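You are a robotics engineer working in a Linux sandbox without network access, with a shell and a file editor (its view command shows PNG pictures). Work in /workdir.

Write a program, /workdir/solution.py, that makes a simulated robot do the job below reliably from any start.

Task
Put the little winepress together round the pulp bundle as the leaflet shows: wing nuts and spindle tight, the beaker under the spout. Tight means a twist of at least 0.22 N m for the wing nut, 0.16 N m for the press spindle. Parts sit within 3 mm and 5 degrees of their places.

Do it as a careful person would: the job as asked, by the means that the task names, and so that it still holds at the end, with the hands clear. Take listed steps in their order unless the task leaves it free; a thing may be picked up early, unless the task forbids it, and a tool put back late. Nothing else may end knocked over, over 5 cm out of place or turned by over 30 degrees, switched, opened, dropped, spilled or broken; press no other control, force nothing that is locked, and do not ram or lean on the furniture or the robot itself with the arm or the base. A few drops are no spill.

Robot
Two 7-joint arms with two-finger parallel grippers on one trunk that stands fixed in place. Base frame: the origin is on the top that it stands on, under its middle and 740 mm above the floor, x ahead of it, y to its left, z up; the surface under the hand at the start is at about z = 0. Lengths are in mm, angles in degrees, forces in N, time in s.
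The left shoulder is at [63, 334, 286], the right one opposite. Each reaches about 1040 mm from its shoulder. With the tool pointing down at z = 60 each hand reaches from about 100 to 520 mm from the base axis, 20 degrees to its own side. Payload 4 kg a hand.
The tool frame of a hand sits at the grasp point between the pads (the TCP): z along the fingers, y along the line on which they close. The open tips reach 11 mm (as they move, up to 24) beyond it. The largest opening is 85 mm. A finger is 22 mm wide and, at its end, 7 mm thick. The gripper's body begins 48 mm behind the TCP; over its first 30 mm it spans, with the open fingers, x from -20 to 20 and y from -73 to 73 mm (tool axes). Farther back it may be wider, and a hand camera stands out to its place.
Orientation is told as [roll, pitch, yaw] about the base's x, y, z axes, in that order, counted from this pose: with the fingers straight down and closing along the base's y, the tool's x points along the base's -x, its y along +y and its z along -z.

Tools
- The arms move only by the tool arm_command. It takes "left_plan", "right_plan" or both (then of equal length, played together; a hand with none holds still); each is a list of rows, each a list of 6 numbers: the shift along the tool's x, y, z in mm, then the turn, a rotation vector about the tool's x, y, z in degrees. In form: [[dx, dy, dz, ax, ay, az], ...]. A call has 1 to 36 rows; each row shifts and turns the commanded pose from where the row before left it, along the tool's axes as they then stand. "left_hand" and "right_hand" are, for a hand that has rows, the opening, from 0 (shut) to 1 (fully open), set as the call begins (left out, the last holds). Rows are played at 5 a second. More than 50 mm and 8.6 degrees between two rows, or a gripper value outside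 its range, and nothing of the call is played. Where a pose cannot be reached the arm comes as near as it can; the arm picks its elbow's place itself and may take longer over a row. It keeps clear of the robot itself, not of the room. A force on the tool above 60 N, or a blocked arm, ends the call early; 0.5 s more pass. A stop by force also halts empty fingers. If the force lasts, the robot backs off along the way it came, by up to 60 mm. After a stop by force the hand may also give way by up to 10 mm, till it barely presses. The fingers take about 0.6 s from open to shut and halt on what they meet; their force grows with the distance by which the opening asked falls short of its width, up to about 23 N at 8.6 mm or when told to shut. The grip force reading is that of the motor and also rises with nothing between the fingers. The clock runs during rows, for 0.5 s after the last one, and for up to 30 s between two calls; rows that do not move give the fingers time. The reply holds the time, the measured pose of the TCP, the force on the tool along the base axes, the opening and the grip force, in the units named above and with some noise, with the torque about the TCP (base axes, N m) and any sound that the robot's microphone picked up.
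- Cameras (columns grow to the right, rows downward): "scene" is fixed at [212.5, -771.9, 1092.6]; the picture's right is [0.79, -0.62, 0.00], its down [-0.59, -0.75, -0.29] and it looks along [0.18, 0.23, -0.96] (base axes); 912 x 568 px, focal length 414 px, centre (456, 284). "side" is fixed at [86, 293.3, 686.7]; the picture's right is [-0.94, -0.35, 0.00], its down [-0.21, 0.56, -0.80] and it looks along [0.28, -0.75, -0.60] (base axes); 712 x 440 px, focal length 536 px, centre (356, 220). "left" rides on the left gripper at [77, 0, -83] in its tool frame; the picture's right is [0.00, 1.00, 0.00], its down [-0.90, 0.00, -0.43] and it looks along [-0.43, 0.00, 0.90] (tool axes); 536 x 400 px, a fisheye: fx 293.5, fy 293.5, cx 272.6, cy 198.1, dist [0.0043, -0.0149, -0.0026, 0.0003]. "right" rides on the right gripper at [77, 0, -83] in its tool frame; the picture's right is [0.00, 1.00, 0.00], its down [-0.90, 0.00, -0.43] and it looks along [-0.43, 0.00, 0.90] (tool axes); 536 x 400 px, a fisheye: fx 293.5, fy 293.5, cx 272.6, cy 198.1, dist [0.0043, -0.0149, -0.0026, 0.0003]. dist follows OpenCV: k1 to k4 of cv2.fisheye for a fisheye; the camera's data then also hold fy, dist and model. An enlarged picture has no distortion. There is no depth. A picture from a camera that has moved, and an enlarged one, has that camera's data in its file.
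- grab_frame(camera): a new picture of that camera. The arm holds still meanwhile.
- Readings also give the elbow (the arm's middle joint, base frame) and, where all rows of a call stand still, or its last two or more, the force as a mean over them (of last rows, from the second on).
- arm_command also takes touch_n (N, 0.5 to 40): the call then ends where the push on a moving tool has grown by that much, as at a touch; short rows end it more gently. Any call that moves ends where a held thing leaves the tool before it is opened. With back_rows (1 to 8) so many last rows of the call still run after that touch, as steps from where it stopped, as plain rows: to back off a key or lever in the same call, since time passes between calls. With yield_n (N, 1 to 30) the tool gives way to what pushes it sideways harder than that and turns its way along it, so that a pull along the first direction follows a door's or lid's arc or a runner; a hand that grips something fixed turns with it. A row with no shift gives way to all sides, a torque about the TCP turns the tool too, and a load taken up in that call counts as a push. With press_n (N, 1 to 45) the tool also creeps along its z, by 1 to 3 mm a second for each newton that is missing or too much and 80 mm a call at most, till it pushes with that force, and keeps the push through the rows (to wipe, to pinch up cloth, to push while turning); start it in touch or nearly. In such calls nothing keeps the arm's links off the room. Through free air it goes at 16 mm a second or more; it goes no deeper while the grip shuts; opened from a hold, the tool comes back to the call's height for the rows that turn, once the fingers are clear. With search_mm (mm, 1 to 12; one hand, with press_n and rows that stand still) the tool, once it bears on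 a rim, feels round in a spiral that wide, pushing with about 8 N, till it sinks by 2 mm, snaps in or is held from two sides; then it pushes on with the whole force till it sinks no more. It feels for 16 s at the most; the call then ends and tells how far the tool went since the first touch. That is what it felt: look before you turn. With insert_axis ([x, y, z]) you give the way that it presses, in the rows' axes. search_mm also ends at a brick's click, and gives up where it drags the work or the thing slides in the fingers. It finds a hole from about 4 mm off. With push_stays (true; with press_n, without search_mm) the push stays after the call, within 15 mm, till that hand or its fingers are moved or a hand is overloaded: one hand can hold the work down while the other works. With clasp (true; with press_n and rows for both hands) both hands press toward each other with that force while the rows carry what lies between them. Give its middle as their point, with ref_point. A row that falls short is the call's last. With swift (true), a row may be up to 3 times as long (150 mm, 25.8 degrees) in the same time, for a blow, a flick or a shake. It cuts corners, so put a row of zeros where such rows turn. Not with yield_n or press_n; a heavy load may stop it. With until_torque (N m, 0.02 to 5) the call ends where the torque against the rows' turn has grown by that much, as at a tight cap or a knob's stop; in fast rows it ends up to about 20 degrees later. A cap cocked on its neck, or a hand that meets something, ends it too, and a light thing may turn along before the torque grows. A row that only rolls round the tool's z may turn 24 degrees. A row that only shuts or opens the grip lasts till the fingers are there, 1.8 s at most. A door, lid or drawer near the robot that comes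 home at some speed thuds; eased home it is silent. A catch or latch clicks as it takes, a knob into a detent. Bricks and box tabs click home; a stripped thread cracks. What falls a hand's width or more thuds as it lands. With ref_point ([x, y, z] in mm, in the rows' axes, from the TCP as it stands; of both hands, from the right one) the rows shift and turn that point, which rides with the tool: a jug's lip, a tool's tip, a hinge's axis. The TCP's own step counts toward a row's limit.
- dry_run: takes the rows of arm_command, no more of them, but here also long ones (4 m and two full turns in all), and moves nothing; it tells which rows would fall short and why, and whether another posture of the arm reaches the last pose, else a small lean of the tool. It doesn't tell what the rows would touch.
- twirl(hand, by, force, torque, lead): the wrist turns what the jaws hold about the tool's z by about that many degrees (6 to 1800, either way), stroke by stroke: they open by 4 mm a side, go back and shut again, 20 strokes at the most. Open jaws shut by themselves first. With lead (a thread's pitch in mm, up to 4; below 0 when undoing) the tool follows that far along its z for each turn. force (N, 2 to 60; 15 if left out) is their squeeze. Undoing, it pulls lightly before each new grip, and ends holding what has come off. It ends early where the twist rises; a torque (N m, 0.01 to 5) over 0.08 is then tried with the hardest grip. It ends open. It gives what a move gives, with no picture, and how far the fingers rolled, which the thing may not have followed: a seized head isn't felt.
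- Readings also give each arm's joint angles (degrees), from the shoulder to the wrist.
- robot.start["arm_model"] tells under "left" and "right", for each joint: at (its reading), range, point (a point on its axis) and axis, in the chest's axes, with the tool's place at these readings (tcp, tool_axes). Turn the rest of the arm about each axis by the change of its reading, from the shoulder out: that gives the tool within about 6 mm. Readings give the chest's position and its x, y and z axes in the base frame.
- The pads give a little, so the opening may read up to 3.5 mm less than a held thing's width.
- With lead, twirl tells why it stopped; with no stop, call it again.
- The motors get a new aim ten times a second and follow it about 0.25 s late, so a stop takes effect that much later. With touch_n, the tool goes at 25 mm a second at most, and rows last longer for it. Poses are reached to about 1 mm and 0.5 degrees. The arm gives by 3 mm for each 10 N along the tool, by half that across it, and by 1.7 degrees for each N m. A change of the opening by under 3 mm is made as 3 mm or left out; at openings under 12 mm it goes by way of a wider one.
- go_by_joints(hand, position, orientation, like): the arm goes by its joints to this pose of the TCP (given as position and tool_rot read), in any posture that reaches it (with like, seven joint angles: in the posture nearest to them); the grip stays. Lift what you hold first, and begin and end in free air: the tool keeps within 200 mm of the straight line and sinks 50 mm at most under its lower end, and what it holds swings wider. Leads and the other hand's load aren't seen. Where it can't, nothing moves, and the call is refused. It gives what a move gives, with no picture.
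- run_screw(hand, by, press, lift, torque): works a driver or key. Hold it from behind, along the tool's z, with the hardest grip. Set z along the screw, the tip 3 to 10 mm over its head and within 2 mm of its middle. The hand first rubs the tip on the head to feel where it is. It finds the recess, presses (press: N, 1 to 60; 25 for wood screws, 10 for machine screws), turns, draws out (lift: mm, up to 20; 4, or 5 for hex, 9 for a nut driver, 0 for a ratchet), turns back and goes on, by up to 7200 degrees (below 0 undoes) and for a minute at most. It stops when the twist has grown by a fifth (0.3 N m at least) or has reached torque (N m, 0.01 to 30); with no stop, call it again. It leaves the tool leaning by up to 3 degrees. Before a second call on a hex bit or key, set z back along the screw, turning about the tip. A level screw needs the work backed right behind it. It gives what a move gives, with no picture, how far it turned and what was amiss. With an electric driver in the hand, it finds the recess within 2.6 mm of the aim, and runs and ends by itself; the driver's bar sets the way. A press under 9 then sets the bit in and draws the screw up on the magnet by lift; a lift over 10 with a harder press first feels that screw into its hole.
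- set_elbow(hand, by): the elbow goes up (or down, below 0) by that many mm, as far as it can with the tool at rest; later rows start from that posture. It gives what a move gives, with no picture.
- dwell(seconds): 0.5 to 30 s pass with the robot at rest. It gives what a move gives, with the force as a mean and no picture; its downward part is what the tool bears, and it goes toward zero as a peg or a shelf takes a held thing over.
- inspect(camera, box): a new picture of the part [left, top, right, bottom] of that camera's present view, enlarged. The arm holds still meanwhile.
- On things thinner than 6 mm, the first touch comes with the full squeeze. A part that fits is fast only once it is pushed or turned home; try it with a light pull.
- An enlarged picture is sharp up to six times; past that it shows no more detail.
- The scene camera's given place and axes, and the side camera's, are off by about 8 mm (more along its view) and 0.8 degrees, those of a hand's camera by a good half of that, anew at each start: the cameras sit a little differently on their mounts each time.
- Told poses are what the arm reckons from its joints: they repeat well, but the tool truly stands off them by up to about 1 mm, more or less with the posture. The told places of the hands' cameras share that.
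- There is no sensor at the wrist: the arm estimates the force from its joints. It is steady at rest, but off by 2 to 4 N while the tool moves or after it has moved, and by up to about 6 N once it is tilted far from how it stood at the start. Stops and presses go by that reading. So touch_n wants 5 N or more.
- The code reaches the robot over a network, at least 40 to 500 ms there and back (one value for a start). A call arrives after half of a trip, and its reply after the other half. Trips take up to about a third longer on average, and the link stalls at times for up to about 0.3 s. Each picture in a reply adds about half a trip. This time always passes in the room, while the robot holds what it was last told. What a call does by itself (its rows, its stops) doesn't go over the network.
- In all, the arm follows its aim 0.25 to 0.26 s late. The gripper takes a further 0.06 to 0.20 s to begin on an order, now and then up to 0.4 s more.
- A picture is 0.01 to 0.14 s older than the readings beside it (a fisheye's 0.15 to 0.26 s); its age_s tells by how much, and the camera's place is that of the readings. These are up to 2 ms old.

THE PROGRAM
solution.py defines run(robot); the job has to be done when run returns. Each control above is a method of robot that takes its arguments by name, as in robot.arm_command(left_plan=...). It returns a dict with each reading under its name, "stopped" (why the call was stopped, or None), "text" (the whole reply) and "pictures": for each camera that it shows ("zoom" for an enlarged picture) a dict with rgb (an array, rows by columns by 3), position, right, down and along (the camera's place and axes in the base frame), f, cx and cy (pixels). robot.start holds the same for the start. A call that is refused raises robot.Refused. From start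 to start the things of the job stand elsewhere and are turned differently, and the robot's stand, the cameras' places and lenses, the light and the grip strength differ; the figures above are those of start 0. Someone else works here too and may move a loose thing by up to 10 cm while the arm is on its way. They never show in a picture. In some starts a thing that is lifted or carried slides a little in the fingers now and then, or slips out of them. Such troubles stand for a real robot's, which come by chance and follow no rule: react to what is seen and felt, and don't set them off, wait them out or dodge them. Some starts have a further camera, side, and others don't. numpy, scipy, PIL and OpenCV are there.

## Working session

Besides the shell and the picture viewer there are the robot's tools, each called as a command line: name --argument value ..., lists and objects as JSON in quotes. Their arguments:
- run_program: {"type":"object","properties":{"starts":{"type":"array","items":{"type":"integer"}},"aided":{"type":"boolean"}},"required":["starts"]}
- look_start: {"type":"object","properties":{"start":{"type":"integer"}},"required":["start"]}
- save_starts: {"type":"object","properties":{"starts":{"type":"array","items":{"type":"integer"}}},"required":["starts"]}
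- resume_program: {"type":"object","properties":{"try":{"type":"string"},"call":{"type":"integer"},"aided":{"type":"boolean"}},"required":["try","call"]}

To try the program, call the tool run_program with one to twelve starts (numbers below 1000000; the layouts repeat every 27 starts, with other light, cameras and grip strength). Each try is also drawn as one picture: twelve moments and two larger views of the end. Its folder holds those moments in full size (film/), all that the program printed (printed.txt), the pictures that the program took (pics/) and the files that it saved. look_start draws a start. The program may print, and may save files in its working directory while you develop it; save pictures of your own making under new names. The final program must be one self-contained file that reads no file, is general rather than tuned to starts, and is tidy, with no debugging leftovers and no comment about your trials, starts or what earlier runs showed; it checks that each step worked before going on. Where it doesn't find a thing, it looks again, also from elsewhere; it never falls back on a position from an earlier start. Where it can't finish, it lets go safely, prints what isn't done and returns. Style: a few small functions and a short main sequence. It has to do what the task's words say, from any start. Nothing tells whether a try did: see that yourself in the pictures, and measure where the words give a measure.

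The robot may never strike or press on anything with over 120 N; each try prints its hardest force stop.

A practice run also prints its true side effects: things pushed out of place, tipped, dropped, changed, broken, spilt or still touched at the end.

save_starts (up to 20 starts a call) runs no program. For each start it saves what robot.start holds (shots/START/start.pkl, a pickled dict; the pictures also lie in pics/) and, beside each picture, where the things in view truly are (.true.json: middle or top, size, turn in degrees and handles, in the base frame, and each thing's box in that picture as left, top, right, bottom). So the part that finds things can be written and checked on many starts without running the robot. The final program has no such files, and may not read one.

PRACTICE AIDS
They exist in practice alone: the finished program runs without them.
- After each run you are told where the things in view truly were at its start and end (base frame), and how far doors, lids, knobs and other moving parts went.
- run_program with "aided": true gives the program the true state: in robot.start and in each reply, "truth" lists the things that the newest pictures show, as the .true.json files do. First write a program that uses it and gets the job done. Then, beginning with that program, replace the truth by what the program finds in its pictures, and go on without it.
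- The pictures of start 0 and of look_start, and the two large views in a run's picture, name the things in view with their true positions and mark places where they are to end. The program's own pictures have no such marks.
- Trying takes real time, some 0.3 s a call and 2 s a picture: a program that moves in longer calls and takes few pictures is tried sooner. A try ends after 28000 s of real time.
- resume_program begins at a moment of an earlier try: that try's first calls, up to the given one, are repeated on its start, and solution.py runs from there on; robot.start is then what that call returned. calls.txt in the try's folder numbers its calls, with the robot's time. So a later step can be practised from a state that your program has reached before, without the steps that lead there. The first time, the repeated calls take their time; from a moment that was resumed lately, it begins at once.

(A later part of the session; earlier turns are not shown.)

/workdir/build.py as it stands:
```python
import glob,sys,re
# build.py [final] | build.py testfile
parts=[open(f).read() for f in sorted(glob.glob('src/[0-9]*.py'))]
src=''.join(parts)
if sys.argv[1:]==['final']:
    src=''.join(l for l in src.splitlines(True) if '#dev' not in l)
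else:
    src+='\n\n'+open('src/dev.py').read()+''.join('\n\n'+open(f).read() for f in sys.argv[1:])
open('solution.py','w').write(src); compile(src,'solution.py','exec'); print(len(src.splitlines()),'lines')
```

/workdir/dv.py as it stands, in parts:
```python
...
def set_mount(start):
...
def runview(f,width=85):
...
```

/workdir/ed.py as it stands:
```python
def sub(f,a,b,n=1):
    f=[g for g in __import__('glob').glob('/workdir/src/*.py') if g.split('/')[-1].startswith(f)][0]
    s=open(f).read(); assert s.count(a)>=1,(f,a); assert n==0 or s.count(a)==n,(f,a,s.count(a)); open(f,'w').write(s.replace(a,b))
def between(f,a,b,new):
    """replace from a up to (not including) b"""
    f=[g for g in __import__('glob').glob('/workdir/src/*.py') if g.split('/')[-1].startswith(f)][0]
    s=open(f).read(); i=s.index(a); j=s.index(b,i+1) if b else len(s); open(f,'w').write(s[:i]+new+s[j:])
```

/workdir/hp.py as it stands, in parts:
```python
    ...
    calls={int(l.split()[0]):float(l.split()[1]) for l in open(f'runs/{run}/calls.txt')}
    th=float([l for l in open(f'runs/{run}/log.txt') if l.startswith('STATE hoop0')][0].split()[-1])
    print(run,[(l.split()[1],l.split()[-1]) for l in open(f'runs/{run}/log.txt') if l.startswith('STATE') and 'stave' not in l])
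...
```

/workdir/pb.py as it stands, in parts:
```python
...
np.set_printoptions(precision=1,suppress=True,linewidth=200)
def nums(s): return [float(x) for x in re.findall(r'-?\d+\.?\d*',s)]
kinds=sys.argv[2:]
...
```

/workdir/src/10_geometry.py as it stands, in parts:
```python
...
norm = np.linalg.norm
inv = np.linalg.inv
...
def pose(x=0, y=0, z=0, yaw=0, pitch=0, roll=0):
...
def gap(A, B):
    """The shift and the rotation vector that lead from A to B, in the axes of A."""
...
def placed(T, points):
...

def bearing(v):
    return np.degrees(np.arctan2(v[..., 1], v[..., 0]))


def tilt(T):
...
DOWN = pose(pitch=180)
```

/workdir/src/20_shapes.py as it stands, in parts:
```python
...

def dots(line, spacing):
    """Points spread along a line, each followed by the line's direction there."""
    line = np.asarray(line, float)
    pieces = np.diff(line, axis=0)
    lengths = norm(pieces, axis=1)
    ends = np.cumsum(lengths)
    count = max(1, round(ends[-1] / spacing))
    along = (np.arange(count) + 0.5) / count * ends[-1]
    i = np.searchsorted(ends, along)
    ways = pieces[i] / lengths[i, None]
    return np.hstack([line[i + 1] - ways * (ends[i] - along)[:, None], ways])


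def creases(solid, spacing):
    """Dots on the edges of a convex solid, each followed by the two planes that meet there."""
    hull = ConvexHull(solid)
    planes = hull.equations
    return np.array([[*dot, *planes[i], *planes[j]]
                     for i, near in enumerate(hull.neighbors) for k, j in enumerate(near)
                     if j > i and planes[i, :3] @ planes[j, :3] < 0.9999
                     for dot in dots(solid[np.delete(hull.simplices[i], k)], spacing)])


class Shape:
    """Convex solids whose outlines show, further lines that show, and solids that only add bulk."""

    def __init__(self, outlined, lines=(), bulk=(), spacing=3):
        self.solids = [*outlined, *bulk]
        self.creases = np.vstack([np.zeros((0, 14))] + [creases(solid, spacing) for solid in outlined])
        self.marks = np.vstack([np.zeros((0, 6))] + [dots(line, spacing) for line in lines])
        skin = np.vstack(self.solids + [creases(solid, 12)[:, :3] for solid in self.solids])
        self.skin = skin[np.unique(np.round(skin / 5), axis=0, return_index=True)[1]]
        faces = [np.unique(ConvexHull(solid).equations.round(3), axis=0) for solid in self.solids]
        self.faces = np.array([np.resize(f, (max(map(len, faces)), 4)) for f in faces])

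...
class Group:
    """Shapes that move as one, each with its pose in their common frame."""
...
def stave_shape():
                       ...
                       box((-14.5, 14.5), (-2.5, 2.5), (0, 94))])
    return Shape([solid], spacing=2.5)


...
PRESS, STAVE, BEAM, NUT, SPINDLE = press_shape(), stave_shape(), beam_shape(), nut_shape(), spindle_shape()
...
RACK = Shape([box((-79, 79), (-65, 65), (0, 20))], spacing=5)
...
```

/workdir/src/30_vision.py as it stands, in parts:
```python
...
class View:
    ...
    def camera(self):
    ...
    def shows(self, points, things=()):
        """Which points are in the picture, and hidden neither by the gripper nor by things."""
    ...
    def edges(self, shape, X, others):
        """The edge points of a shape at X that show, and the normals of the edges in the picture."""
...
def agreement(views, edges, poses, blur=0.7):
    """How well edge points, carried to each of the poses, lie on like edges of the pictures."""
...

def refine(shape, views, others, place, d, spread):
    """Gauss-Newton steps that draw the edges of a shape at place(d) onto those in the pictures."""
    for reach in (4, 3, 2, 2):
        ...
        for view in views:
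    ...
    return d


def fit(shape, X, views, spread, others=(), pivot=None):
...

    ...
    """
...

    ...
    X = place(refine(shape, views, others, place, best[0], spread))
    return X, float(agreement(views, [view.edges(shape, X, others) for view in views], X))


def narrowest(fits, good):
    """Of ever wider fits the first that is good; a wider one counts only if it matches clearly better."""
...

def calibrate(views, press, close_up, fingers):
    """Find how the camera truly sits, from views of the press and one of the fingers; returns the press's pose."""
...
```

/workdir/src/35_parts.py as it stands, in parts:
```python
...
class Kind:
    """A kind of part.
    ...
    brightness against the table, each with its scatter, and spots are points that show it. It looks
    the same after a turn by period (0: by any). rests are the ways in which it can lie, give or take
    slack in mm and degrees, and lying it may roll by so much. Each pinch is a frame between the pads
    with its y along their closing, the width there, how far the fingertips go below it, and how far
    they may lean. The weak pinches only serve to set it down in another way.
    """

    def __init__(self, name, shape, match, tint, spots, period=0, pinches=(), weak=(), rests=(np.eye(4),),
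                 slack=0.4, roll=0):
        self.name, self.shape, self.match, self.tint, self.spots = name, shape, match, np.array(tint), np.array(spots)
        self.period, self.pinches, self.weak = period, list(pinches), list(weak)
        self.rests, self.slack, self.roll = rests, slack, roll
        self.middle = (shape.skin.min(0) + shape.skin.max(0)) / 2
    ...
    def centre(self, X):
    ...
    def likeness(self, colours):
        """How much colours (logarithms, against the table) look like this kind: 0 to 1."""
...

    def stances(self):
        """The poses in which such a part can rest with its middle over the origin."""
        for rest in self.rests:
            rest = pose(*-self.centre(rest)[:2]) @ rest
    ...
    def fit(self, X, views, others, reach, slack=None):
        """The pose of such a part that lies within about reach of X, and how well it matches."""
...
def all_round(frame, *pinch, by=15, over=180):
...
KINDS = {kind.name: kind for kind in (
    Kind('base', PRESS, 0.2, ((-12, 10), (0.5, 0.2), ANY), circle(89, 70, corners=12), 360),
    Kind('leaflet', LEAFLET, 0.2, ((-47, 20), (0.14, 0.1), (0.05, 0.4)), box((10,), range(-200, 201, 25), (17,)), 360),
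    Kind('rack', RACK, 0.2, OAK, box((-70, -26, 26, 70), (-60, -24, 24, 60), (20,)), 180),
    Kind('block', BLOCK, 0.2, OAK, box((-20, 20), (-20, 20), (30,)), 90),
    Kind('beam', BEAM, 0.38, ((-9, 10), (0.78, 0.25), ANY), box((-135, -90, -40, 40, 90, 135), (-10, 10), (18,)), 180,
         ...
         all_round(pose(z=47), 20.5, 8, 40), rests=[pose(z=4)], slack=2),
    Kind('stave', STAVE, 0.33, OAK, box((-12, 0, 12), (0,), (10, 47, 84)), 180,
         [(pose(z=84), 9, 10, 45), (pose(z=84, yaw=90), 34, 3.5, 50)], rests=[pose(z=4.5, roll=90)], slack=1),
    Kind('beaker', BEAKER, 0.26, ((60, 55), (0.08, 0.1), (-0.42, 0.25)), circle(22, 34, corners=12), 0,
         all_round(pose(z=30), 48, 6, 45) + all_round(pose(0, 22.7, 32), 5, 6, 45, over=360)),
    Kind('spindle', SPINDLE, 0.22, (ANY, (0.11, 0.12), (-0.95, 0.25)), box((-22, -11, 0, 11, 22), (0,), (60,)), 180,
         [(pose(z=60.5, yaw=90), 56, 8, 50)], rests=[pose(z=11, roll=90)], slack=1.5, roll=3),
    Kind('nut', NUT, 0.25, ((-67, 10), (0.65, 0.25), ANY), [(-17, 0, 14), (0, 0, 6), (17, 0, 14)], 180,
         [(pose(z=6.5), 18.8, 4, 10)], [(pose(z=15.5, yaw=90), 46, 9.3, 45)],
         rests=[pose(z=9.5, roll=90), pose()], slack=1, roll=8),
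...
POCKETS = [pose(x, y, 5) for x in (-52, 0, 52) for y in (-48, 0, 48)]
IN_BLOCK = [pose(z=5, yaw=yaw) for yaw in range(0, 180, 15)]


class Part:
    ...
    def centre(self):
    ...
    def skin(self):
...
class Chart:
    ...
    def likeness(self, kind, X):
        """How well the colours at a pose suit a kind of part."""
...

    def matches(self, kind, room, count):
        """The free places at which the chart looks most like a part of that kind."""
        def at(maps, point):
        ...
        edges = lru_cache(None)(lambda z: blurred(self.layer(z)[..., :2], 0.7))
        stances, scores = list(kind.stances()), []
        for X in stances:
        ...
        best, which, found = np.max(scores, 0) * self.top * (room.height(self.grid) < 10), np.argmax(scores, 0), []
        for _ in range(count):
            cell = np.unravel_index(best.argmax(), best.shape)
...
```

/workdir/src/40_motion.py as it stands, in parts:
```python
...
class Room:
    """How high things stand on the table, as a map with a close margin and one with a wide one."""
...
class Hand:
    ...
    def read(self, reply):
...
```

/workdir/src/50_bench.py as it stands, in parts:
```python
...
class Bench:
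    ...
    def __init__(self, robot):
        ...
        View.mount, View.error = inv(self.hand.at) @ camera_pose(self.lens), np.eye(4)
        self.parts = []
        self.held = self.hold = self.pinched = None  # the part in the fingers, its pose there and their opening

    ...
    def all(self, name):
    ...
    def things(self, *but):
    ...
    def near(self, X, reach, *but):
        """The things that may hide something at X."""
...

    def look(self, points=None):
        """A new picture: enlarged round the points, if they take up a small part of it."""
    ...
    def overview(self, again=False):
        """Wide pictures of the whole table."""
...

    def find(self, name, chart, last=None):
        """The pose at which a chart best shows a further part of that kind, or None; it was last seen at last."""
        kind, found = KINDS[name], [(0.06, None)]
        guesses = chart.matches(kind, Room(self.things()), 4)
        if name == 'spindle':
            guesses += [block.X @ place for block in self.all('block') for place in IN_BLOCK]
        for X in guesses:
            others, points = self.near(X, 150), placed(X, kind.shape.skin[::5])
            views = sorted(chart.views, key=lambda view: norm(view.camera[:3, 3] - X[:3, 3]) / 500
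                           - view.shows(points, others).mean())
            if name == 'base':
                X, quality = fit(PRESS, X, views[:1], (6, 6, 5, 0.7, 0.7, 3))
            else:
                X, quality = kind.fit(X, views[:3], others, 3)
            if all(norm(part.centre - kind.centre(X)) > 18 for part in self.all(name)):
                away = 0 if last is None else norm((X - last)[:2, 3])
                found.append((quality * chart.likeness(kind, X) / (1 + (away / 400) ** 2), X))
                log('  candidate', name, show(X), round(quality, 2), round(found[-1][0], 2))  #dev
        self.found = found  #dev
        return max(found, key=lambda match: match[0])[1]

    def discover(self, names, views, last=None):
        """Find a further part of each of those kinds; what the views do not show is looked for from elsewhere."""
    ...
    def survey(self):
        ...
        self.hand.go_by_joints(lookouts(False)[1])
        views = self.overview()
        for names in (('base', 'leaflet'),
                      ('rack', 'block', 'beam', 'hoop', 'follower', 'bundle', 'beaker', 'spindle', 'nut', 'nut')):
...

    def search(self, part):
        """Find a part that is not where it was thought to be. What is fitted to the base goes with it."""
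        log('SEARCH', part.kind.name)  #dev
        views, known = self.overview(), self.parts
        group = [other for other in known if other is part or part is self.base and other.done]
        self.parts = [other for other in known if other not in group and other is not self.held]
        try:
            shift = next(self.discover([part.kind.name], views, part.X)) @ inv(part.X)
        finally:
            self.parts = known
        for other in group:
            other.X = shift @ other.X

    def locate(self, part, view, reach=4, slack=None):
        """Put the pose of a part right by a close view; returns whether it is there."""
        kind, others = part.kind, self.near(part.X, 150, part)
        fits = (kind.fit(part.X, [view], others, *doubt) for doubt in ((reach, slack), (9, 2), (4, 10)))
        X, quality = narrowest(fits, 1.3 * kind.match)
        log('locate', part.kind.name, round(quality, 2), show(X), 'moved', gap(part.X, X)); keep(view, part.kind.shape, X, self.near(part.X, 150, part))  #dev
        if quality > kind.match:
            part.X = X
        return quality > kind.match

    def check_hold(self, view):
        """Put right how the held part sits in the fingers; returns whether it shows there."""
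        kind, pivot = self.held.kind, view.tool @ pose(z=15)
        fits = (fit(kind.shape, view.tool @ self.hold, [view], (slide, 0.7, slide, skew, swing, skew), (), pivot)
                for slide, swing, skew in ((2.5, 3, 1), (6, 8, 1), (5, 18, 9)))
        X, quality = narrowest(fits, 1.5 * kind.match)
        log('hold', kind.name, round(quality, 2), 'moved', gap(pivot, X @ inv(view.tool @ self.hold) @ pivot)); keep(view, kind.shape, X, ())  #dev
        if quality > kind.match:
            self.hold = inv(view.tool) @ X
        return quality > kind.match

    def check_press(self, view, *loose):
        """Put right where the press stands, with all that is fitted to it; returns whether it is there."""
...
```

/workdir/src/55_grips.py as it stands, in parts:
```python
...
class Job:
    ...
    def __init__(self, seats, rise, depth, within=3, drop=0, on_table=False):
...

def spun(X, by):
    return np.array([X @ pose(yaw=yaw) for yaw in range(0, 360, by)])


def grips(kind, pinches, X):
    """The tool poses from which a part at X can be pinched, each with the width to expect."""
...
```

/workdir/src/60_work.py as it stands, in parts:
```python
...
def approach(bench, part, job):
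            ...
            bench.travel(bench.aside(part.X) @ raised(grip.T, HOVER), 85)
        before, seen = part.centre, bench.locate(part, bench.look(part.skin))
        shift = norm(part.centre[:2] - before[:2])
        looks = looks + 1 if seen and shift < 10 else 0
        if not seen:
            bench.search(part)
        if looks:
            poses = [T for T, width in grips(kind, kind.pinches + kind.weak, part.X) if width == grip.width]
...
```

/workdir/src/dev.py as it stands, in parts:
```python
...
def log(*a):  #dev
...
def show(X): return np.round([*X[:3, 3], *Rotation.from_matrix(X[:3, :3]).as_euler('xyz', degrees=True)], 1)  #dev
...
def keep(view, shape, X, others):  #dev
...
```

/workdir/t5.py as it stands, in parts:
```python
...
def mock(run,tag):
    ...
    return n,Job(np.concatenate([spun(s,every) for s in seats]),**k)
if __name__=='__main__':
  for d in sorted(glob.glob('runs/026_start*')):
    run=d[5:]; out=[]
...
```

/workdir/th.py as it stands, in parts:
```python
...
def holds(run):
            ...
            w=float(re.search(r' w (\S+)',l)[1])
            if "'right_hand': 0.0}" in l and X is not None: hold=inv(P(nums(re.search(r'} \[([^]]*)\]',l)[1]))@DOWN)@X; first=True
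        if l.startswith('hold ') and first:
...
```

View /workdir/my/m.png

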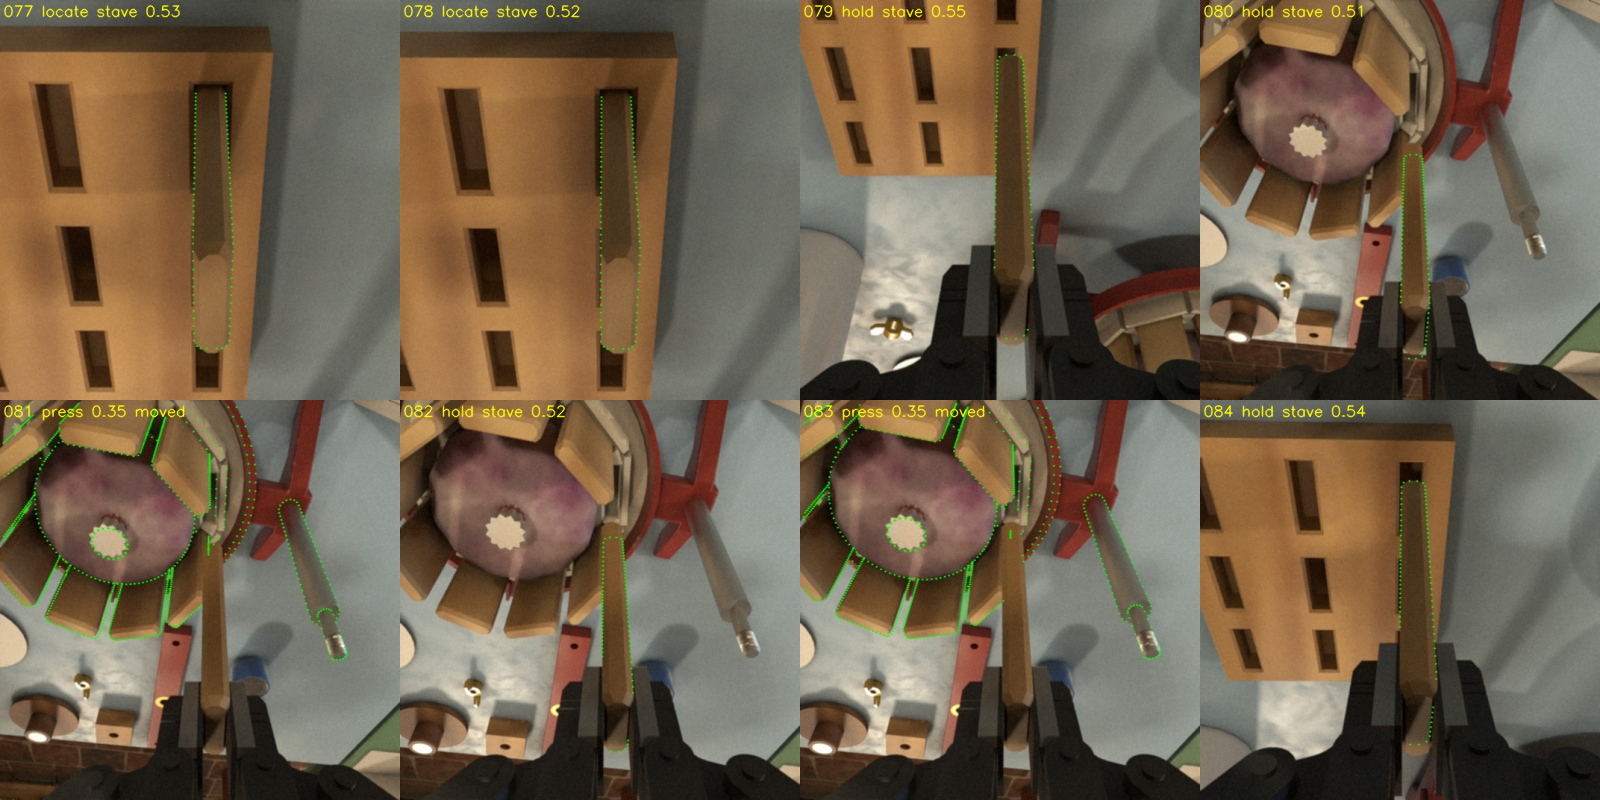

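```bash
cd /workdir; ls runs/029_start51/pics | head -30 | tr '\n' ' '; cat runs/029_start51/pics/$(ls runs/029_start51/pics | grep zoom.json | sed -n 20p) | tr -d ' \n' | cut -c1-500; echo; grep -n "inspect" runs/029_start51/calls.txt | sed -n '50,53p' | cut -c1-150
```

```text
000_left.json 000_left.png 000_right.json 000_right.png 000_scene.json 000_scene.png 000_side.json 000_side.png 006_right.json 006_right.png 010_right.json 010_right.png 013_right.json 013_right.png 016_right.json 016_right.png 020_right.json 020_right.png 023_right.json 023_right.png 027_zoom.json 027_zoom.png 031_zoom.json 031_zoom.png 035_zoom.json 035_zoom.png 038_zoom.json 038_zoom.png 042_zoom.json 042_zoom.png {"position":[506.2,-367.9,305.4],"right":[-0.1686,-0.9857,0.0057],"down":[-0.6317,0.1126,0.767],"along":[-0.7566,0.1258,-0.6416],"f":437.2,"cx":270.3,"cy":336.6,"age_s":0.181}

203:203 318.3 s inspect
205:205 319.8 s inspect
228:228 358.6 s inspect
230:230 361.0 s inspect
```

```bash
cd /workdir; grep -n "inspect" runs/029_start51/calls.txt | awk '$2>294&&$2<300'; grep -n "inspect" runs/029_start52/calls.txt | awk '$2>399&&$2<406'; cat > t7.py <<'E'
exec(open('t5.py').read().split("if __name__")[0])
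set_mount(51); b=mock('029_start51','stave4')
import re
calls=[l.split() for l in open('runs/029_start51/calls.txt') if 'inspect' in l]
n=[int(c[0]) for c in calls if float(c[1])>295][0]
v=runview(f'runs/029_start51/pics/{n:03d}_zoom.png')
p=min([p for p in b.all('stave') if not p.done],key=lambda p:norm(p.X[:2,3]-(219,-149)))
others=b.near(p.X,150,p); print(show(p.X))
for d in ((1.5,1),(4,1),(9,2),(4,10)):
    X,q=p.kind.fit(p.X,[v],others,*d); print(d,show(X),round(q,2),len(v.edges(STAVE,X,others)[0]))
rack=b.all('rack')[0]; g=Group([(q.kind.shape,inv(rack.X)@q.X) for q in [rack]+[s for s in b.all('stave') if not s.done]])
for far,turn in ((1.5,.3),(3,1),(6,2)):
    X,q=fit(g,rack.X,[v],(far,far,0,0,0,turn)); print(far,show(X),show(X@inv(rack.X)@p.X),round(q,2))
E
python3 t7.py
```

```text
180:180 295.6 s inspect
182:182 297.2 s inspect
248:248 400.4 s inspect
251:251 404.9 s inspectTraceback (most recent call last):
  File "/workdir/t7.py", line 6, in <module>
    v=runview(f'runs/029_start51/pics/{n:03d}_zoom.png')
  File "<string>", line 23, in runview
FileNotFoundError: [Errno 2] No such file or directory: 'runs/029_start51/pics/180_zoom.json'
```

```bash
cd /workdir; ls runs/029_start51/pics | grep "^1[78].*png" | tr '\n' ' '; sed -i 's/{n:03d}_zoom/{n+1:03d}_zoom/' t7.py; python3 t7.py
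```

```text
176_zoom.png 179_zoom.png 186_zoom.png 189_zoom.png Traceback (most recent call last):
  File "/workdir/t7.py", line 6, in <module>
    v=runview(f'runs/029_start51/pics/{n+1:03d}_zoom.png')
  File "<string>", line 23, in runview
FileNotFoundError: [Errno 2] No such file or directory: 'runs/029_start51/pics/181_zoom.json'
```

```bash
cd /workdir; ls runs/029_start51/pics | grep "png" | tr '\n' ' ' | sed 's/_zoom.png/z/g; s/_right.png/r/g'; sed -n 170,183p runs/029_start51/calls.txt | cut -c1-60
```

```text
000_left.png 000r 000_scene.png 000_side.png 006r 010r 013r 016r 020r 023r 027z 031z 035z 038z 042z 044z 048z 051z 058z 062z 069z 073z 075z 082z 085z 093z 097z 099z 106z 110z 117z 121z 123z 130z 133z 140z 144z 146z 153z 157z 163z 167z 169z 176z 179z 186z 189z 191z 198z 201z 208z 211z 213z 222z 225z 227z 229z 231z 233z 235z 238z 242r 245r 248r 251r 255r 258r 263z 265z 268r 271r 274r 277r 280r 284r 288z 291z 293z 296r 299r 302r 305r 308r 312r 316z 319z 323z 326z 334z 337z 339z 347z 349z 358z 360z 362z 364z 366z 368z 370z 372z 376z 378z 381z 383z 170 278.2 s arm_command
171 278.4 s inspect
172 279.7 s arm_command
173 285.1 s arm_command
174 286.2 s arm_command
175 287.8 s arm_command
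176 289.2 s arm_command
177 289.4 s inspect
178 290.1 s dry_run
179 295.5 s arm_command
180 295.6 s inspect
181 297.0 s arm_command
182 297.2 s inspect
183 298.6 s arm_command
```

```bash
cd /workdir; cat >> dv.py <<'E'
def zoom_at(run,t,width=85):
    calls=[float(l.split()[1]) for l in open(f'runs/{run}/calls.txt') if 'inspect' in l]
    return runview(sorted(glob.glob(f'runs/{run}/pics/*_zoom.png'))[next(i for i,c in enumerate(calls) if c>=t)],width)
E
python3 - <<'E'
s=open('t7.py').read().split('\n')
s[3:6]=["v=zoom_at('029_start51',295)"]
open('t7.py','w').write('\n'.join(s))
E
python3 t7.py
```

```text
[ 221.7 -149.9    4.8   -0.    -0.    86. ]
(1.5, 1) [ 219.1 -149.6    4.5   -0.1   -0.3   86. ] 0.5 74
(4, 1) [ 228.9 -148.1    4.8   -0.3   -0.    84.3] 0.37 78
(9, 2) [ 233.3 -147.8    7.4   -4.     1.    85.2] 0.53 80
(4, 10) [ 234.6 -144.3   -6.4   -4.   -11.3   86.6] 0.57 77
1.5 [ 171.1 -146.4   -0.2   -0.    -0.    86. ] [ 219.  -149.8    4.8   -0.    -0.    86. ] 0.45
3 [ 171.2 -146.3   -0.2   -0.    -0.    86. ] [ 219.  -149.6    4.8   -0.    -0.    86. ] 0.45
6 [ 171.1 -146.4   -0.2   -0.    -0.    86. ] [ 219.  -149.8    4.8   -0.    -0.    86. ] 0.45
```

```bash
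cd /workdir; python3 - <<'E'
from ed import *
# stave ends
sub('20','''def dots(line, spacing):
    """Points spread along a line, each followed by the line's direction there."""''','''def dots(line, spacing, least=1):
    """Points spread along a line, each followed by the line's direction there."""''')
sub('20','count = max(1, round(ends[-1] / spacing))','count = max(least, round(ends[-1] / spacing))')
sub('20','def creases(solid, spacing):','def creases(solid, *density):')
sub('20','for dot in dots(solid[np.delete(hull.simplices[i], k)], spacing)])','for dot in dots(solid[np.delete(hull.simplices[i], k)], *density)])')
sub('20','def __init__(self, outlined, lines=(), bulk=(), spacing=3):','def __init__(self, outlined, lines=(), bulk=(), spacing=3, least=1):')
sub('20','[creases(solid, spacing) for solid in outlined]','[creases(solid, spacing, least) for solid in outlined]')
sub('20','    return Shape([solid], spacing=2.5)','    return Shape([solid], spacing=2.5, least=5)  # only the ends show a swing in its plane')
# fallen poses
sub('35','''    the same after a turn by period (0: by any). rests are the ways in which it can lie, give or take
    slack in mm and degrees, and lying it may roll by so much. Each pinch is a frame between the pads
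    with its y along their closing, the width there, how far the fingertips go below it, and how far
    they may lean. The weak pinches only serve to set it down in another way.
''','''    the same after a turn by period (0: by any). rests are the ways in which it can lie, and falls
    further ones after a mishap, give or take slack in mm and degrees; lying it may roll by so much.
    Each pinch is a frame between the pads with its y along their closing, the width there, how far
    the fingertips go below it, and how far they may lean. The weak pinches only serve to set it
    down in another way.
''')
sub('35','''                 slack=0.4, roll=0):''','''                 falls=(), slack=0.4, roll=0):''')
sub('35','self.rests, self.slack, self.roll = rests, slack, roll','self.rests, self.falls, self.slack, self.roll = list(rests), list(falls), slack, roll')
sub('35','''    def stances(self):''','''    def stances(self, fallen=False):''')
sub('35','for rest in self.rests:','for rest in self.rests + self.falls * fallen:')
sub('35','''         [(pose(z=84), 9, 10, 45), (pose(z=84, yaw=90), 34, 3.5, 50)], rests=[pose(z=4.5, roll=90)], slack=1),''',
'''         [(pose(z=84), 9, 10, 45), (pose(z=84, yaw=90), 34, 3.5, 50)],
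         [(pose(z=z, yaw=90), 34, 3.5, 50) for z in (47, 10)], rests=[pose(z=4.5, roll=90)], slack=1),''')
sub('35','''all_round(pose(0, 22.7, 32), 5, 6, 45, over=360)),''','''all_round(pose(0, 22.7, 32), 5, 6, 45, over=360),
         falls=[pose(z=22.2, roll=86)]),''')
sub('35','''         [(pose(z=60.5, yaw=90), 56, 8, 50)], rests=[pose(z=11, roll=90)], slack=1.5, roll=3),''',
'''         [(pose(z=60.5, yaw=90), 56, 8, 50)],
         [(pose(z=37, yaw=90), 13, 7, 45)] + [(pose(x, 0, 60.5, roll=90), 16, 7, 15) for x in (-21, 21)],
         rests=[pose(z=11, roll=90)], falls=[pose(z=68.5, roll=180)], slack=1.5, roll=3),''')
sub('35','''[(pose(z=6.5), 18.8, 4, 10)], [(pose(z=15.5, yaw=90), 46, 9.3, 45)],''','''[(pose(z=6.5), 18.8, 4, 10)], [(pose(z=15.5, yaw=90), 46, 9.3, 45), (pose(z=8, roll=90), 16, 6, 15)],''')
sub('35','''    def matches(self, kind, room, count):
        """The free places at which the chart looks most like a part of that kind."""''','''    def matches(self, kind, room, fallen):
        """The free places at which the chart looks most like a part of that kind."""''')
sub('35','stances, scores = list(kind.stances()), []','stances, scores = list(kind.stances(fallen)), []')
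sub('35','for _ in range(count):','for _ in range(8 if fallen else 4):')
E
grep -n "check_press\|\.done" src/*.py | cut -c1-150
```

```text
src/35_parts.py:93:        self.seat, self.done = None, False
src/50_bench.py:158:        group = [other for other in known if other is part or part is self.base and other.done]
src/50_bench.py:188:    def check_press(self, view, *loose):
src/50_bench.py:190:        base, fitted = self.base, [part for part in self.parts if part.done and part not in loose]
src/50_bench.py:213:        base.X, base.done = calibrate(views, base.X, close_up, fingers), True
src/60_work.py:76:        if not (job.on_table or bench.check_press(view) or bench.check_press(bench.look())):
src/60_work.py:108:    bench.check_press(view, part)
src/60_work.py:124:                    part.done, part.seat = True, grip.seat
src/60_work.py:140:        taken = [inv(bench.base.X) @ other.X for other in bench.all(name) if other.done]
src/dev.py:16:    pickle.dump(([(p.kind.name, p.X, p.done, p.homes, p.seat) for p in b.parts], View.error, View.mount, []), open(f'state_{tag}.pkl', '
```

```bash
cd /workdir; python3 - <<'E'
from ed import *
sub('30','''    return X, float(agreement(views, [view.edges(shape, X, others) for view in views], X))
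''','''    return X, match(shape, X, views, others)
''')
sub('30','''def refine(''','''def match(shape, X, views, others):
    return float(agreement(views, [view.edges(shape, X, others) for view in views], X))


def clearest(views, points, others):
    """The three views that show the points best."""
    return sorted(views, key=lambda view: norm(view.camera[:3, 3] - points.mean(0)) / 500
                  - view.shows(points, others).mean())[:3]


def refine(''')
sub('35',"Kind('rack', RACK, 0.2,","Kind('rack', RACK, 0.3,")
sub('50','''        self.parts = []
        self.held''','''        self.parts, self.first_views = [], []
        self.held''')
sub('50','''    def look(self, points=None):''','''    def racked(self, part):
        return part.kind.name == 'stave' and part is not self.held and part.X[2, 3] < 10 and tilt(part.X) < 10

    def riders(self, stand):
        """A thing and the parts that move with it."""
        return [part for part in self.parts if part is stand or stand is self.base and part.done
                or stand.kind.name == 'rack' and self.racked(part)]

    def look(self, points=None):''')
between('50','    def find(self','    def discover(','''    def find(self, name, chart, last=None):
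        """The pose at which a chart best shows a further part of that kind, or None; it was last seen at last."""
        kind, found = KINDS[name], [(0.06, None)]
        guesses = chart.matches(kind, Room(self.things()), last is not None)
        holder, places = HOLDERS.get(name, ('', ()))
        for X in guesses + [stand.X @ place for stand in self.all(holder) for place in places]:
            others, points = self.near(X, 150), placed(X, kind.shape.skin[::5])
            views = clearest(chart.views, points, others)
            if name == 'base':
                X, quality = fit(PRESS, X, views[:1], (6, 6, 5, 0.7, 0.7, 3))
            else:
                X, quality = kind.fit(X, views, others, 3)
            score, away = quality * chart.likeness(kind, X), 0 if last is None else norm((X - last)[:2, 3])
            if away > 30 and match(kind.shape, X, clearest(self.first_views, points, others), ()) > 0.6 * quality:
                score /= 3  # that has lain there all along
            if all(norm(part.centre - kind.centre(X)) > 18 for part in self.all(name)):
                found.append((score / (1 + (away / 400) ** 2), X))
                log('  candidate', name, show(X), round(quality, 2), round(found[-1][0], 2))  #dev
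        return max(found, key=lambda candidate: candidate[0])[1]

''')
sub('35','''IN_BLOCK = [pose(z=5, yaw=yaw) for yaw in range(0, 180, 15)]
''','''IN_BLOCK = [pose(z=5, yaw=yaw) for yaw in range(0, 180, 15)]
HOLDERS = {'stave': ('rack', POCKETS), 'spindle': ('block', IN_BLOCK)}
''')
sub('50','''        views = self.overview()
        for names''','''        views = self.first_views = self.overview()
        for names''')
between('50','    def search(self','    def check_hold(','''    def search(self, part):
        """Find a part that is not where it was thought to be."""
        log('SEARCH', part.kind.name)  #dev
        views, known, riders = self.overview(), self.parts, self.riders(part)
        self.parts = [other for other in known if other not in riders and other is not self.held]
        try:
            X = next(self.discover([part.kind.name], views, part.X))
        finally:
            self.parts = known
        shift = min(spun(X, part.kind.period or 360), key=lambda X: norm(gap(part.X, X))) @ inv(part.X)
        for rider in riders:
            rider.X = shift @ rider.X

    def sight(self, part, reach):
        """Put the pose of a part right by a close look, or else search for it; returns whether it was there."""
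        view, rack = self.look(part.skin), self.all('rack')[0]
        lost = rack if self.racked(part) and not self.check_stand(rack, view) else part
        if lost is part and self.locate(part, view, reach):
            return True
        self.search(lost)
        return False

    def locate(self, part, view, reach, slack=None):
        """Put the pose of a part right by a close view; returns whether it is there."""
        kind, others = part.kind, self.near(part.X, 150, part)
        doubts = [(1.5, slack)] if self.racked(part) else [(reach, slack), (9, 2), (4, 10)]
        X, quality = narrowest((kind.fit(part.X, [view], others, *doubt) for doubt in doubts), 1.3 * kind.match)
        log('locate', part.kind.name, round(quality, 2), show(X), 'moved', gap(part.X, X)); keep(view, part.kind.shape, X, self.near(part.X, 150, part))  #dev
        if quality > kind.match:
            part.X = X
        return quality > kind.match

''')
sub('50','((2.5, 3, 1), (6, 8, 1), (5, 18, 9))','((1.3, 1, 0.8), (3, 4, 1), (6, 8, 1), (5, 18, 9))')
between('50','    def check_press(self','    def calibrate(','''    def check_stand(self, stand, view, *loose):
        """Put right where the press or the rack stands, with all that it holds; returns whether it is there."""
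        riders = [part for part in self.riders(stand) if part not in loose]
        group = Group([(part.kind.shape, inv(stand.X) @ part.X) for part in riders])
        others = [(part.kind.shape, part.X) for part in loose]
        others += [(self.held.kind.shape, view.tool @ self.hold)] if self.held else []
        fits = (fit(group, stand.X, [view], (far, far, 0, 0, 0, turn), others) for far, turn in ((1.5, 0.3), (6, 2)))
        X, quality = narrowest(fits, 1.6 * stand.kind.match)
        log('press' if stand is self.base else 'rack', round(quality, 2), 'moved', gap(stand.X, X)); keep(view, group, X, others)  #dev
        shift = X @ inv(stand.X)
        for part in riders if quality > stand.kind.match else ():
            part.X = shift @ part.X
        return quality > stand.kind.match

''')
sub('60','''        before, seen = part.centre, bench.locate(part, bench.look(part.skin))
''','''        before, seen = part.centre, bench.sight(part, 2 if looks else 4)
''')
sub('60','''        if not seen:
            bench.search(part)
''','')
sub('60','''        if not (job.on_table or bench.check_press(view) or bench.check_press(bench.look())):
''','''        if not (job.on_table or bench.check_stand(bench.base, view) or bench.check_stand(bench.base, bench.look())):
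''')
sub('60','bench.check_press(view, part)','bench.check_stand(bench.base, view, part)')
sub('55','''def spun(X, by):
    return np.array([X @ pose(yaw=yaw) for yaw in range(0, 360, by)])


''','')
sub('10','''def bearing(v):''','''def spun(X, by):
    return np.array([X @ pose(yaw=yaw) for yaw in range(0, 360, by)])


def bearing(v):''')
E
python3 build.py; grep -n "def between" -A8 ed.py; grep -n "match" src/*.py | grep -v "kind.match\|#dev" | cut -c1-140
```

```text
1401 lines
4:def between(f,a,b,new):
5-    """replace from a up to (not including) b"""
6-    f=[g for g in __import__('glob').glob('/workdir/src/*.py') if g.split('/')[-1].startswith(f)][0]
7-    s=open(f).read(); i=s.index(a); j=s.index(b,i+1) if b else len(s); open(f,'w').write(s[:i]+new+s[j:])
src/10_geometry.py:3:Parts are found by matching their edges to pictures. Poses are 4 x 4 matrices; lengths are
src/30_vision.py:102:def match(shape, X, views, others):
src/30_vision.py:130:    """The pose near X where a shape matches the pictures best, and how well it does (0 to 1).
src/30_vision.py:154:    return X, match(shape, X, views, others)
src/30_vision.py:158:    """Of ever wider fits the first that is good; a wider one counts only if it matches clearly better."""
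src/35_parts.py:8:    In a close view its edges match at least as well as match. tint is its hue, saturation and
src/35_parts.py:17:    def __init__(self, name, shape, match, tint, spots, period=0, pinches=(), weak=(), rests=(np.eye(4),),
src/35_parts.py:19:        self.name, self.shape, self.match, self.tint, self.spots = name, shape, match, np.array(tint), np.array(spots)
src/35_parts.py:46:        """The pose of such a part that lies within about reach of X, and how well it matches."""
src/35_parts.py:139:    def matches(self, kind, room, fallen):
src/50_bench.py:119:        guesses = chart.matches(kind, Room(self.things()), last is not None)
src/50_bench.py:129:            if away > 30 and match(kind.shape, X, clearest(self.first_views, points, others), ()) > 0.6 * quality:
```

```bash
cd /workdir; cat > t7.py <<'E'
exec(open('t5.py').read().split("if __name__")[0])
import re
def nums(s): return [float(x) for x in re.findall(r'-?\d+\.?\d*',s)]
for run in ('029_start52','029_start51','026_start47','026_start49'):
  set_mount(int(run[-2:])); b=mock(run,'stave0')
  L=open(f'runs/{run}/log.txt').read().split('\n'); t=0; out=[]; hold=None
  for l in L:
    w=l.split()
    if not w: continue
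    if w[0]=='t':
        t=float(w[1]); v=nums(l[l.index('[ ' if '[ ' in l and l.index('[ ')<l.index('err') else '['):])[:6]
        if "'right_hand': 0.0}" in l and hold is None and 'X' in globals() and X is not None:
            v=nums(l[l.index('}')+1:])[:6]; hold=inv(pose(*v[:3],v[5],v[4],v[3])@DOWN)@X
    elif w[:2]==['locate','stave']:
        v=nums(l[l.index('['):])[:6]; X=pose(*v[:3],v[5],v[4],v[3]); hold=None
        view=zoom_at(run,t); out.append(f'L{float(w[2]):.2f}>{KINDS["stave"].fit(X,[view],[],1.5)[1]:.2f}') if len(out)%7==0 else 0
    elif w[0]=='locate': X=None; hold=None
    elif w[:2]==['hold','stave'] and hold is not None:
        view=zoom_at(run,t,9); b.held=Part(KINDS['stave'],None); b.hold=hold; b.check_hold(view)
        pv=view.tool@pose(z=15); d=gap(pv,view.tool@b.hold@inv(view.tool@hold)@pv); hold=b.hold
        o=nums(l.split('moved')[1]); q=match(STAVE,view.tool@hold,[view],())
        out.append(f'H{w[2]}>{q:.2f} ({o[0]},{o[2]},{o[4]})>({d[0]:.1f},{d[2]:.1f},{d[4]:.1f})')
  print(run,' '.join(out)); X=None
E
timeout 550 python3 t7.py
```

```text
029_start52 L0.47>0.36 H0.68>0.62 (-0.1,1.9,-0.7)>(-0.9,0.2,-0.1) H0.54>0.48 (-0.8,-2.5,1.4)>(0.2,-0.9,0.5) H0.65>0.59 (-0.5,1.9,-0.9)>(-1.4,-0.2,-0.2) H0.51>0.51 (0.3,-1.2,0.4)>(0.1,-0.1,0.2) H0.38>0.38 (-1.2,-0.0,0.2)>(-0.8,0.7,-0.3) H0.52>0.50 (0.4,-0.2,0.3)>(0.1,-0.6,-0.0) L0.55>0.44 H0.64>0.57 (-1.2,-0.4,-0.5)>(-0.9,-0.1,-0.7) H0.53>0.50 (1.2,-1.0,-0.4)>(0.7,-0.9,-0.2) H0.57>0.54 (-0.9,0.6,-0.6)>(-0.9,0.3,-0.7) H0.53>0.47 (0.1,-1.1,0.2)>(0.1,-0.7,0.2) H0.41>0.38 (-0.1,1.1,-1.3)>(-0.4,0.6,-1.0) H0.5>0.44 (-0.4,0.1,0.5)>(-0.2,-0.7,0.5) L0.46>0.34 H0.42>0.42 (-0.1,0.3,-0.9)>(-0.2,0.4,-1.0) H0.41>0.43 (0.7,-0.5,-0.3)>(-0.1,0.0,-0.0) H0.61>0.58 (-0.9,0.1,0.1)>(-0.8,0.3,-0.7) H0.55>0.52 (-0.6,0.3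,0.2)>(-0.1,-0.3,0.3) H0.55>0.53 (0.5,1.1,-1.1)>(-0.5,-0.2,-0.6) H0.51>0.47 (-1.1,-2.7,-3.4)>(-0.3,0.0,0.4) H0.52>0.47 (-1.7,0.2,-0.5)>(-1.2,-2.5,0.8) H0.54>0.51 (0.6,-1.5,2.7)>(-1.5,-3.1,-1.6) H0.5>0.48 (-0.2,-0.4,-1.1)>(-0.5,-0.1,-1.2) H0.48>0.43 (0.6,3.1,0.2)>(0.0,-0.5,1.0)
029_start51 L0.53>0.42 H0.67>0.63 (-0.7,-1.3,-0.6)>(-0.1,0.0,-1.3) H0.6>0.55 (-0.4,0.2,0.7)>(-0.6,-1.2,0.8) H0.66>0.62 (-1.0,-1.0,-0.5)>(-1.1,-0.8,-0.4) H0.57>0.51 (0.3,-0.3,0.0)>(0.3,-0.2,-0.1) H0.62>0.57 (-1.4,-0.9,-0.0)>(-1.1,-0.6,-0.7) H0.57>0.52 (0.2,-0.2,-0.4)>(-0.0,-0.3,0.1) L0.53>0.39 H0.66>0.63 (-1.3,-1.0,-0.7)>(-1.3,-0.6,-0.8) H0.56>0.50 (0.4,-0.7,0.2)>(0.4,-0.5,0.0) H0.62>0.58 (-1.2,-0.4,-0.4)>(-1.3,-0.6,-0.6) H0.55>0.51 (0.2,-0.9,0.0)>(0.3,-0.2,0.0)
026_start47 L0.48>0.41 H0.49>0.45 (-0.3,1.3,-0.0)>(-0.7,0.3,-0.4) H0.52>0.49 (-0.7,-0.3,0.3)>(-0.7,-0.5,-0.0) H0.56>0.51 (-1.1,-0.7,-0.0)>(-0.9,-0.5,-0.2) H0.54>0.52 (-0.2,1.9,-0.9)>(-0.1,1.9,-1.0) H0.48>0.43 (-2.2,4.0,0.4)>(-1.4,-0.1,0.7) H0.54>0.49 (-0.2,0.8,0.2)>(-0.6,-0.4,0.5) L0.45>0.29 H0.51>0.46 (-2.4,-0.2,-0.2)>(-2.0,-0.3,-0.4) H0.45>0.38 (-1.3,-0.1,0.4)>(-1.2,-0.4,0.1) H0.46>0.43 (-1.7,-6.4,-0.8)>(-1.8,-0.7,-0.5)
026_start49 L0.63>0.37 H0.57>0.52 (1.0,0.3,-1.8)>(-0.9,-0.9,-0.2) H0.54>0.47 (-2.3,-2.2,2.1)>(0.2,-0.6,0.7) H0.57>0.54 (0.4,1.1,-0.7)>(-0.7,-0.6,0.3) H0.47>0.42 (-0.4,0.7,-0.4)>(-0.4,0.7,-0.5) H0.47>0.42 (0.3,0.2,-0.7)>(0.1,0.5,-0.8) H0.55>0.50 (-0.8,0.3,-0.7)>(-1.2,-0.8,-0.4) L0.47>0.34 H0.51>0.47 (-1.1,-0.7,0.3)>(-1.0,-0.9,0.1) H0.52>0.50 (-0.4,2.4,-1.7)>(-1.8,-1.1,-0.2) H0.53>0.49 (-0.3,-1.9,1.2)>(1.2,1.5,-0.5) H0.43>0.36 (-1.3,-2.9,1.8)>(0.1,-0.3,0.3) H0.5>0.49 (-1.0,-0.1,-0.6)>(-1.4,-1.2,-0.4) H0.51>0.48 (-0.9,1.3,-0.7)>(-1.6,-0.9,0.1) L0.44>0.29 H0.54>0.51 (-1.4,-0.4,-0.0)>(-1.3,-0.5,-0.3)
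```

```bash
cd /workdir; cat > t7.py <<'E'
exec(open('t5.py').read().split("if __name__")[0])
import re
keep=lambda *a:0
def nums(s): return [float(x) for x in re.findall(r'-?\d+\.?\d*',s)]
rec=[]
def log(*a): rec.append(a)
for d in sorted(glob.glob('runs/026_start*')+glob.glob('runs/029_start*')):
  run=d[5:]; set_mount(int(run[-2:])); L=open(f'{d}/log.txt').read().split('\n'); out=[]; b=None
  for l in L:
    w=l.split()
    if not w: continue
    if w[0]=='STATE': b=mock(run,w[1]) if w[1] in ['bundle0']+[f'stave{k}' for k in range(8)] else None
    elif w[0]=='t': t=float(w[1])
    elif w[:2]==['locate','stave'] and b:
        v=nums(l[l.index('['):]); p=min(b.all('stave'),key=lambda p:norm(p.X[:2,3]-v[:2])); view=zoom_at(run,t)
        b.check_stand(b.all('rack')[0],view); r=rec[-1][1]; b.locate(p,view,4); q=rec[-1][2]; m=rec[-1][-1]
        out.append(f'{r*100:.0f}/{q*100:.0f}'+(str(m) if abs(m).max()>1.6 else '')); b=None
  print(run[-2:],' '.join(out),flush=True)
E
timeout 570 python3 t7.py
```

```text
39 39/62 34/40 41/56 35/43 40/55 44/55 42/52 44/57 50/62
40 32/55 34/51 32/48 32/48 39/53 34/50 36/47 36/44 36/43[ 2.1  1.4 -0.6  0.1  0.5  0.4]
41 44/59 45/59 42/56 38/59 42/56 38/48 42/59 40/56 49/57
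42 38/57 34/54 36/55 36/47 44/58 39/57 42/57 40/55 48/61
43 36/59[-1.2 -0.5 -1.8 -0.4  0.2  0.4] 39/61[-0.9 -0.5 -1.7 -0.3  0.4  0. ] 33/55[-0.4 -0.3 -1.6 -0.3  0.3  0.3] 35/58 37/54 40/53 32/55 40/53 38/53
44 38/61 35/51 40/61 41/48 42/53 45/59 47/56 35/52[-0.3 -1.1  0.3  0.1  0.7  2. ] 51/62
45 42/61 41/57 43/61 38/46 45/56 43/57 45/62 34/55 41/63
46 40/56 38/53 37/51 38/50 38/55 44/60 38/53 41/57 37/56
47 35/46 37/51 31/42 37/45 49/54 34/39 41/51 41/50 49/62
48 32/46 36/51 29/43[-1.4  1.8 -0.1 -0.6 -0.5  0.4] 35/45 36/49 29/48 34/53 35/48 38/49
49 37/59 31/52 34/59 32/52 39/51 39/55 38/51 34/49 35/51
50 30/54[-1.7  0.9  0.4 -0.3 -0.7  0.2] 32/51 31/55 36/52 35/51 39/57 41/56 39/57 43/62
51 43/58 46/60 41/59 47/63 45/56 40/56
52 40/49 45/54 36/48 41/51 38/34 42/58 45/57 38/46 40/48
```

```bash
cd /workdir; python3 - <<'E'
from ed import *
sub('35',"Kind('rack', RACK, 0.3,","Kind('rack', RACK, 0.2,")
sub('35',"Kind('stave', STAVE, 0.33,","Kind('stave', STAVE, 0.3,")
sub('50','''        """Find a part that is not where it was thought to be."""''','''        """Find a part that is not where it was thought to be; returns how far from there it is."""''')
sub('50','''        shift = min(spun(X, part.kind.period or 360), key=lambda X: norm(gap(part.X, X))) @ inv(part.X)
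        for rider in riders:
            rider.X = shift @ rider.X
''','''        last, X = part.X, min(spun(X, part.kind.period or 360), key=lambda X: norm(gap(part.X, X)))
        for rider in riders:
            rider.X = X @ inv(last) @ rider.X
        return norm(gap(last, X))
''')
sub('50','''        lost = rack if self.racked(part) and not self.check_stand(rack, view) else part
        if lost is part and self.locate(part, view, reach):
            return True
        self.search(lost)
        return False
''','''        if self.racked(part):
            self.check_stand(rack, view)
        if self.locate(part, view, reach):
            return True
        if not self.racked(part) or self.search(rack) < 8:
            self.search(part)
        return False
''')
E
python3 build.py
```

```text
1404 lines
```

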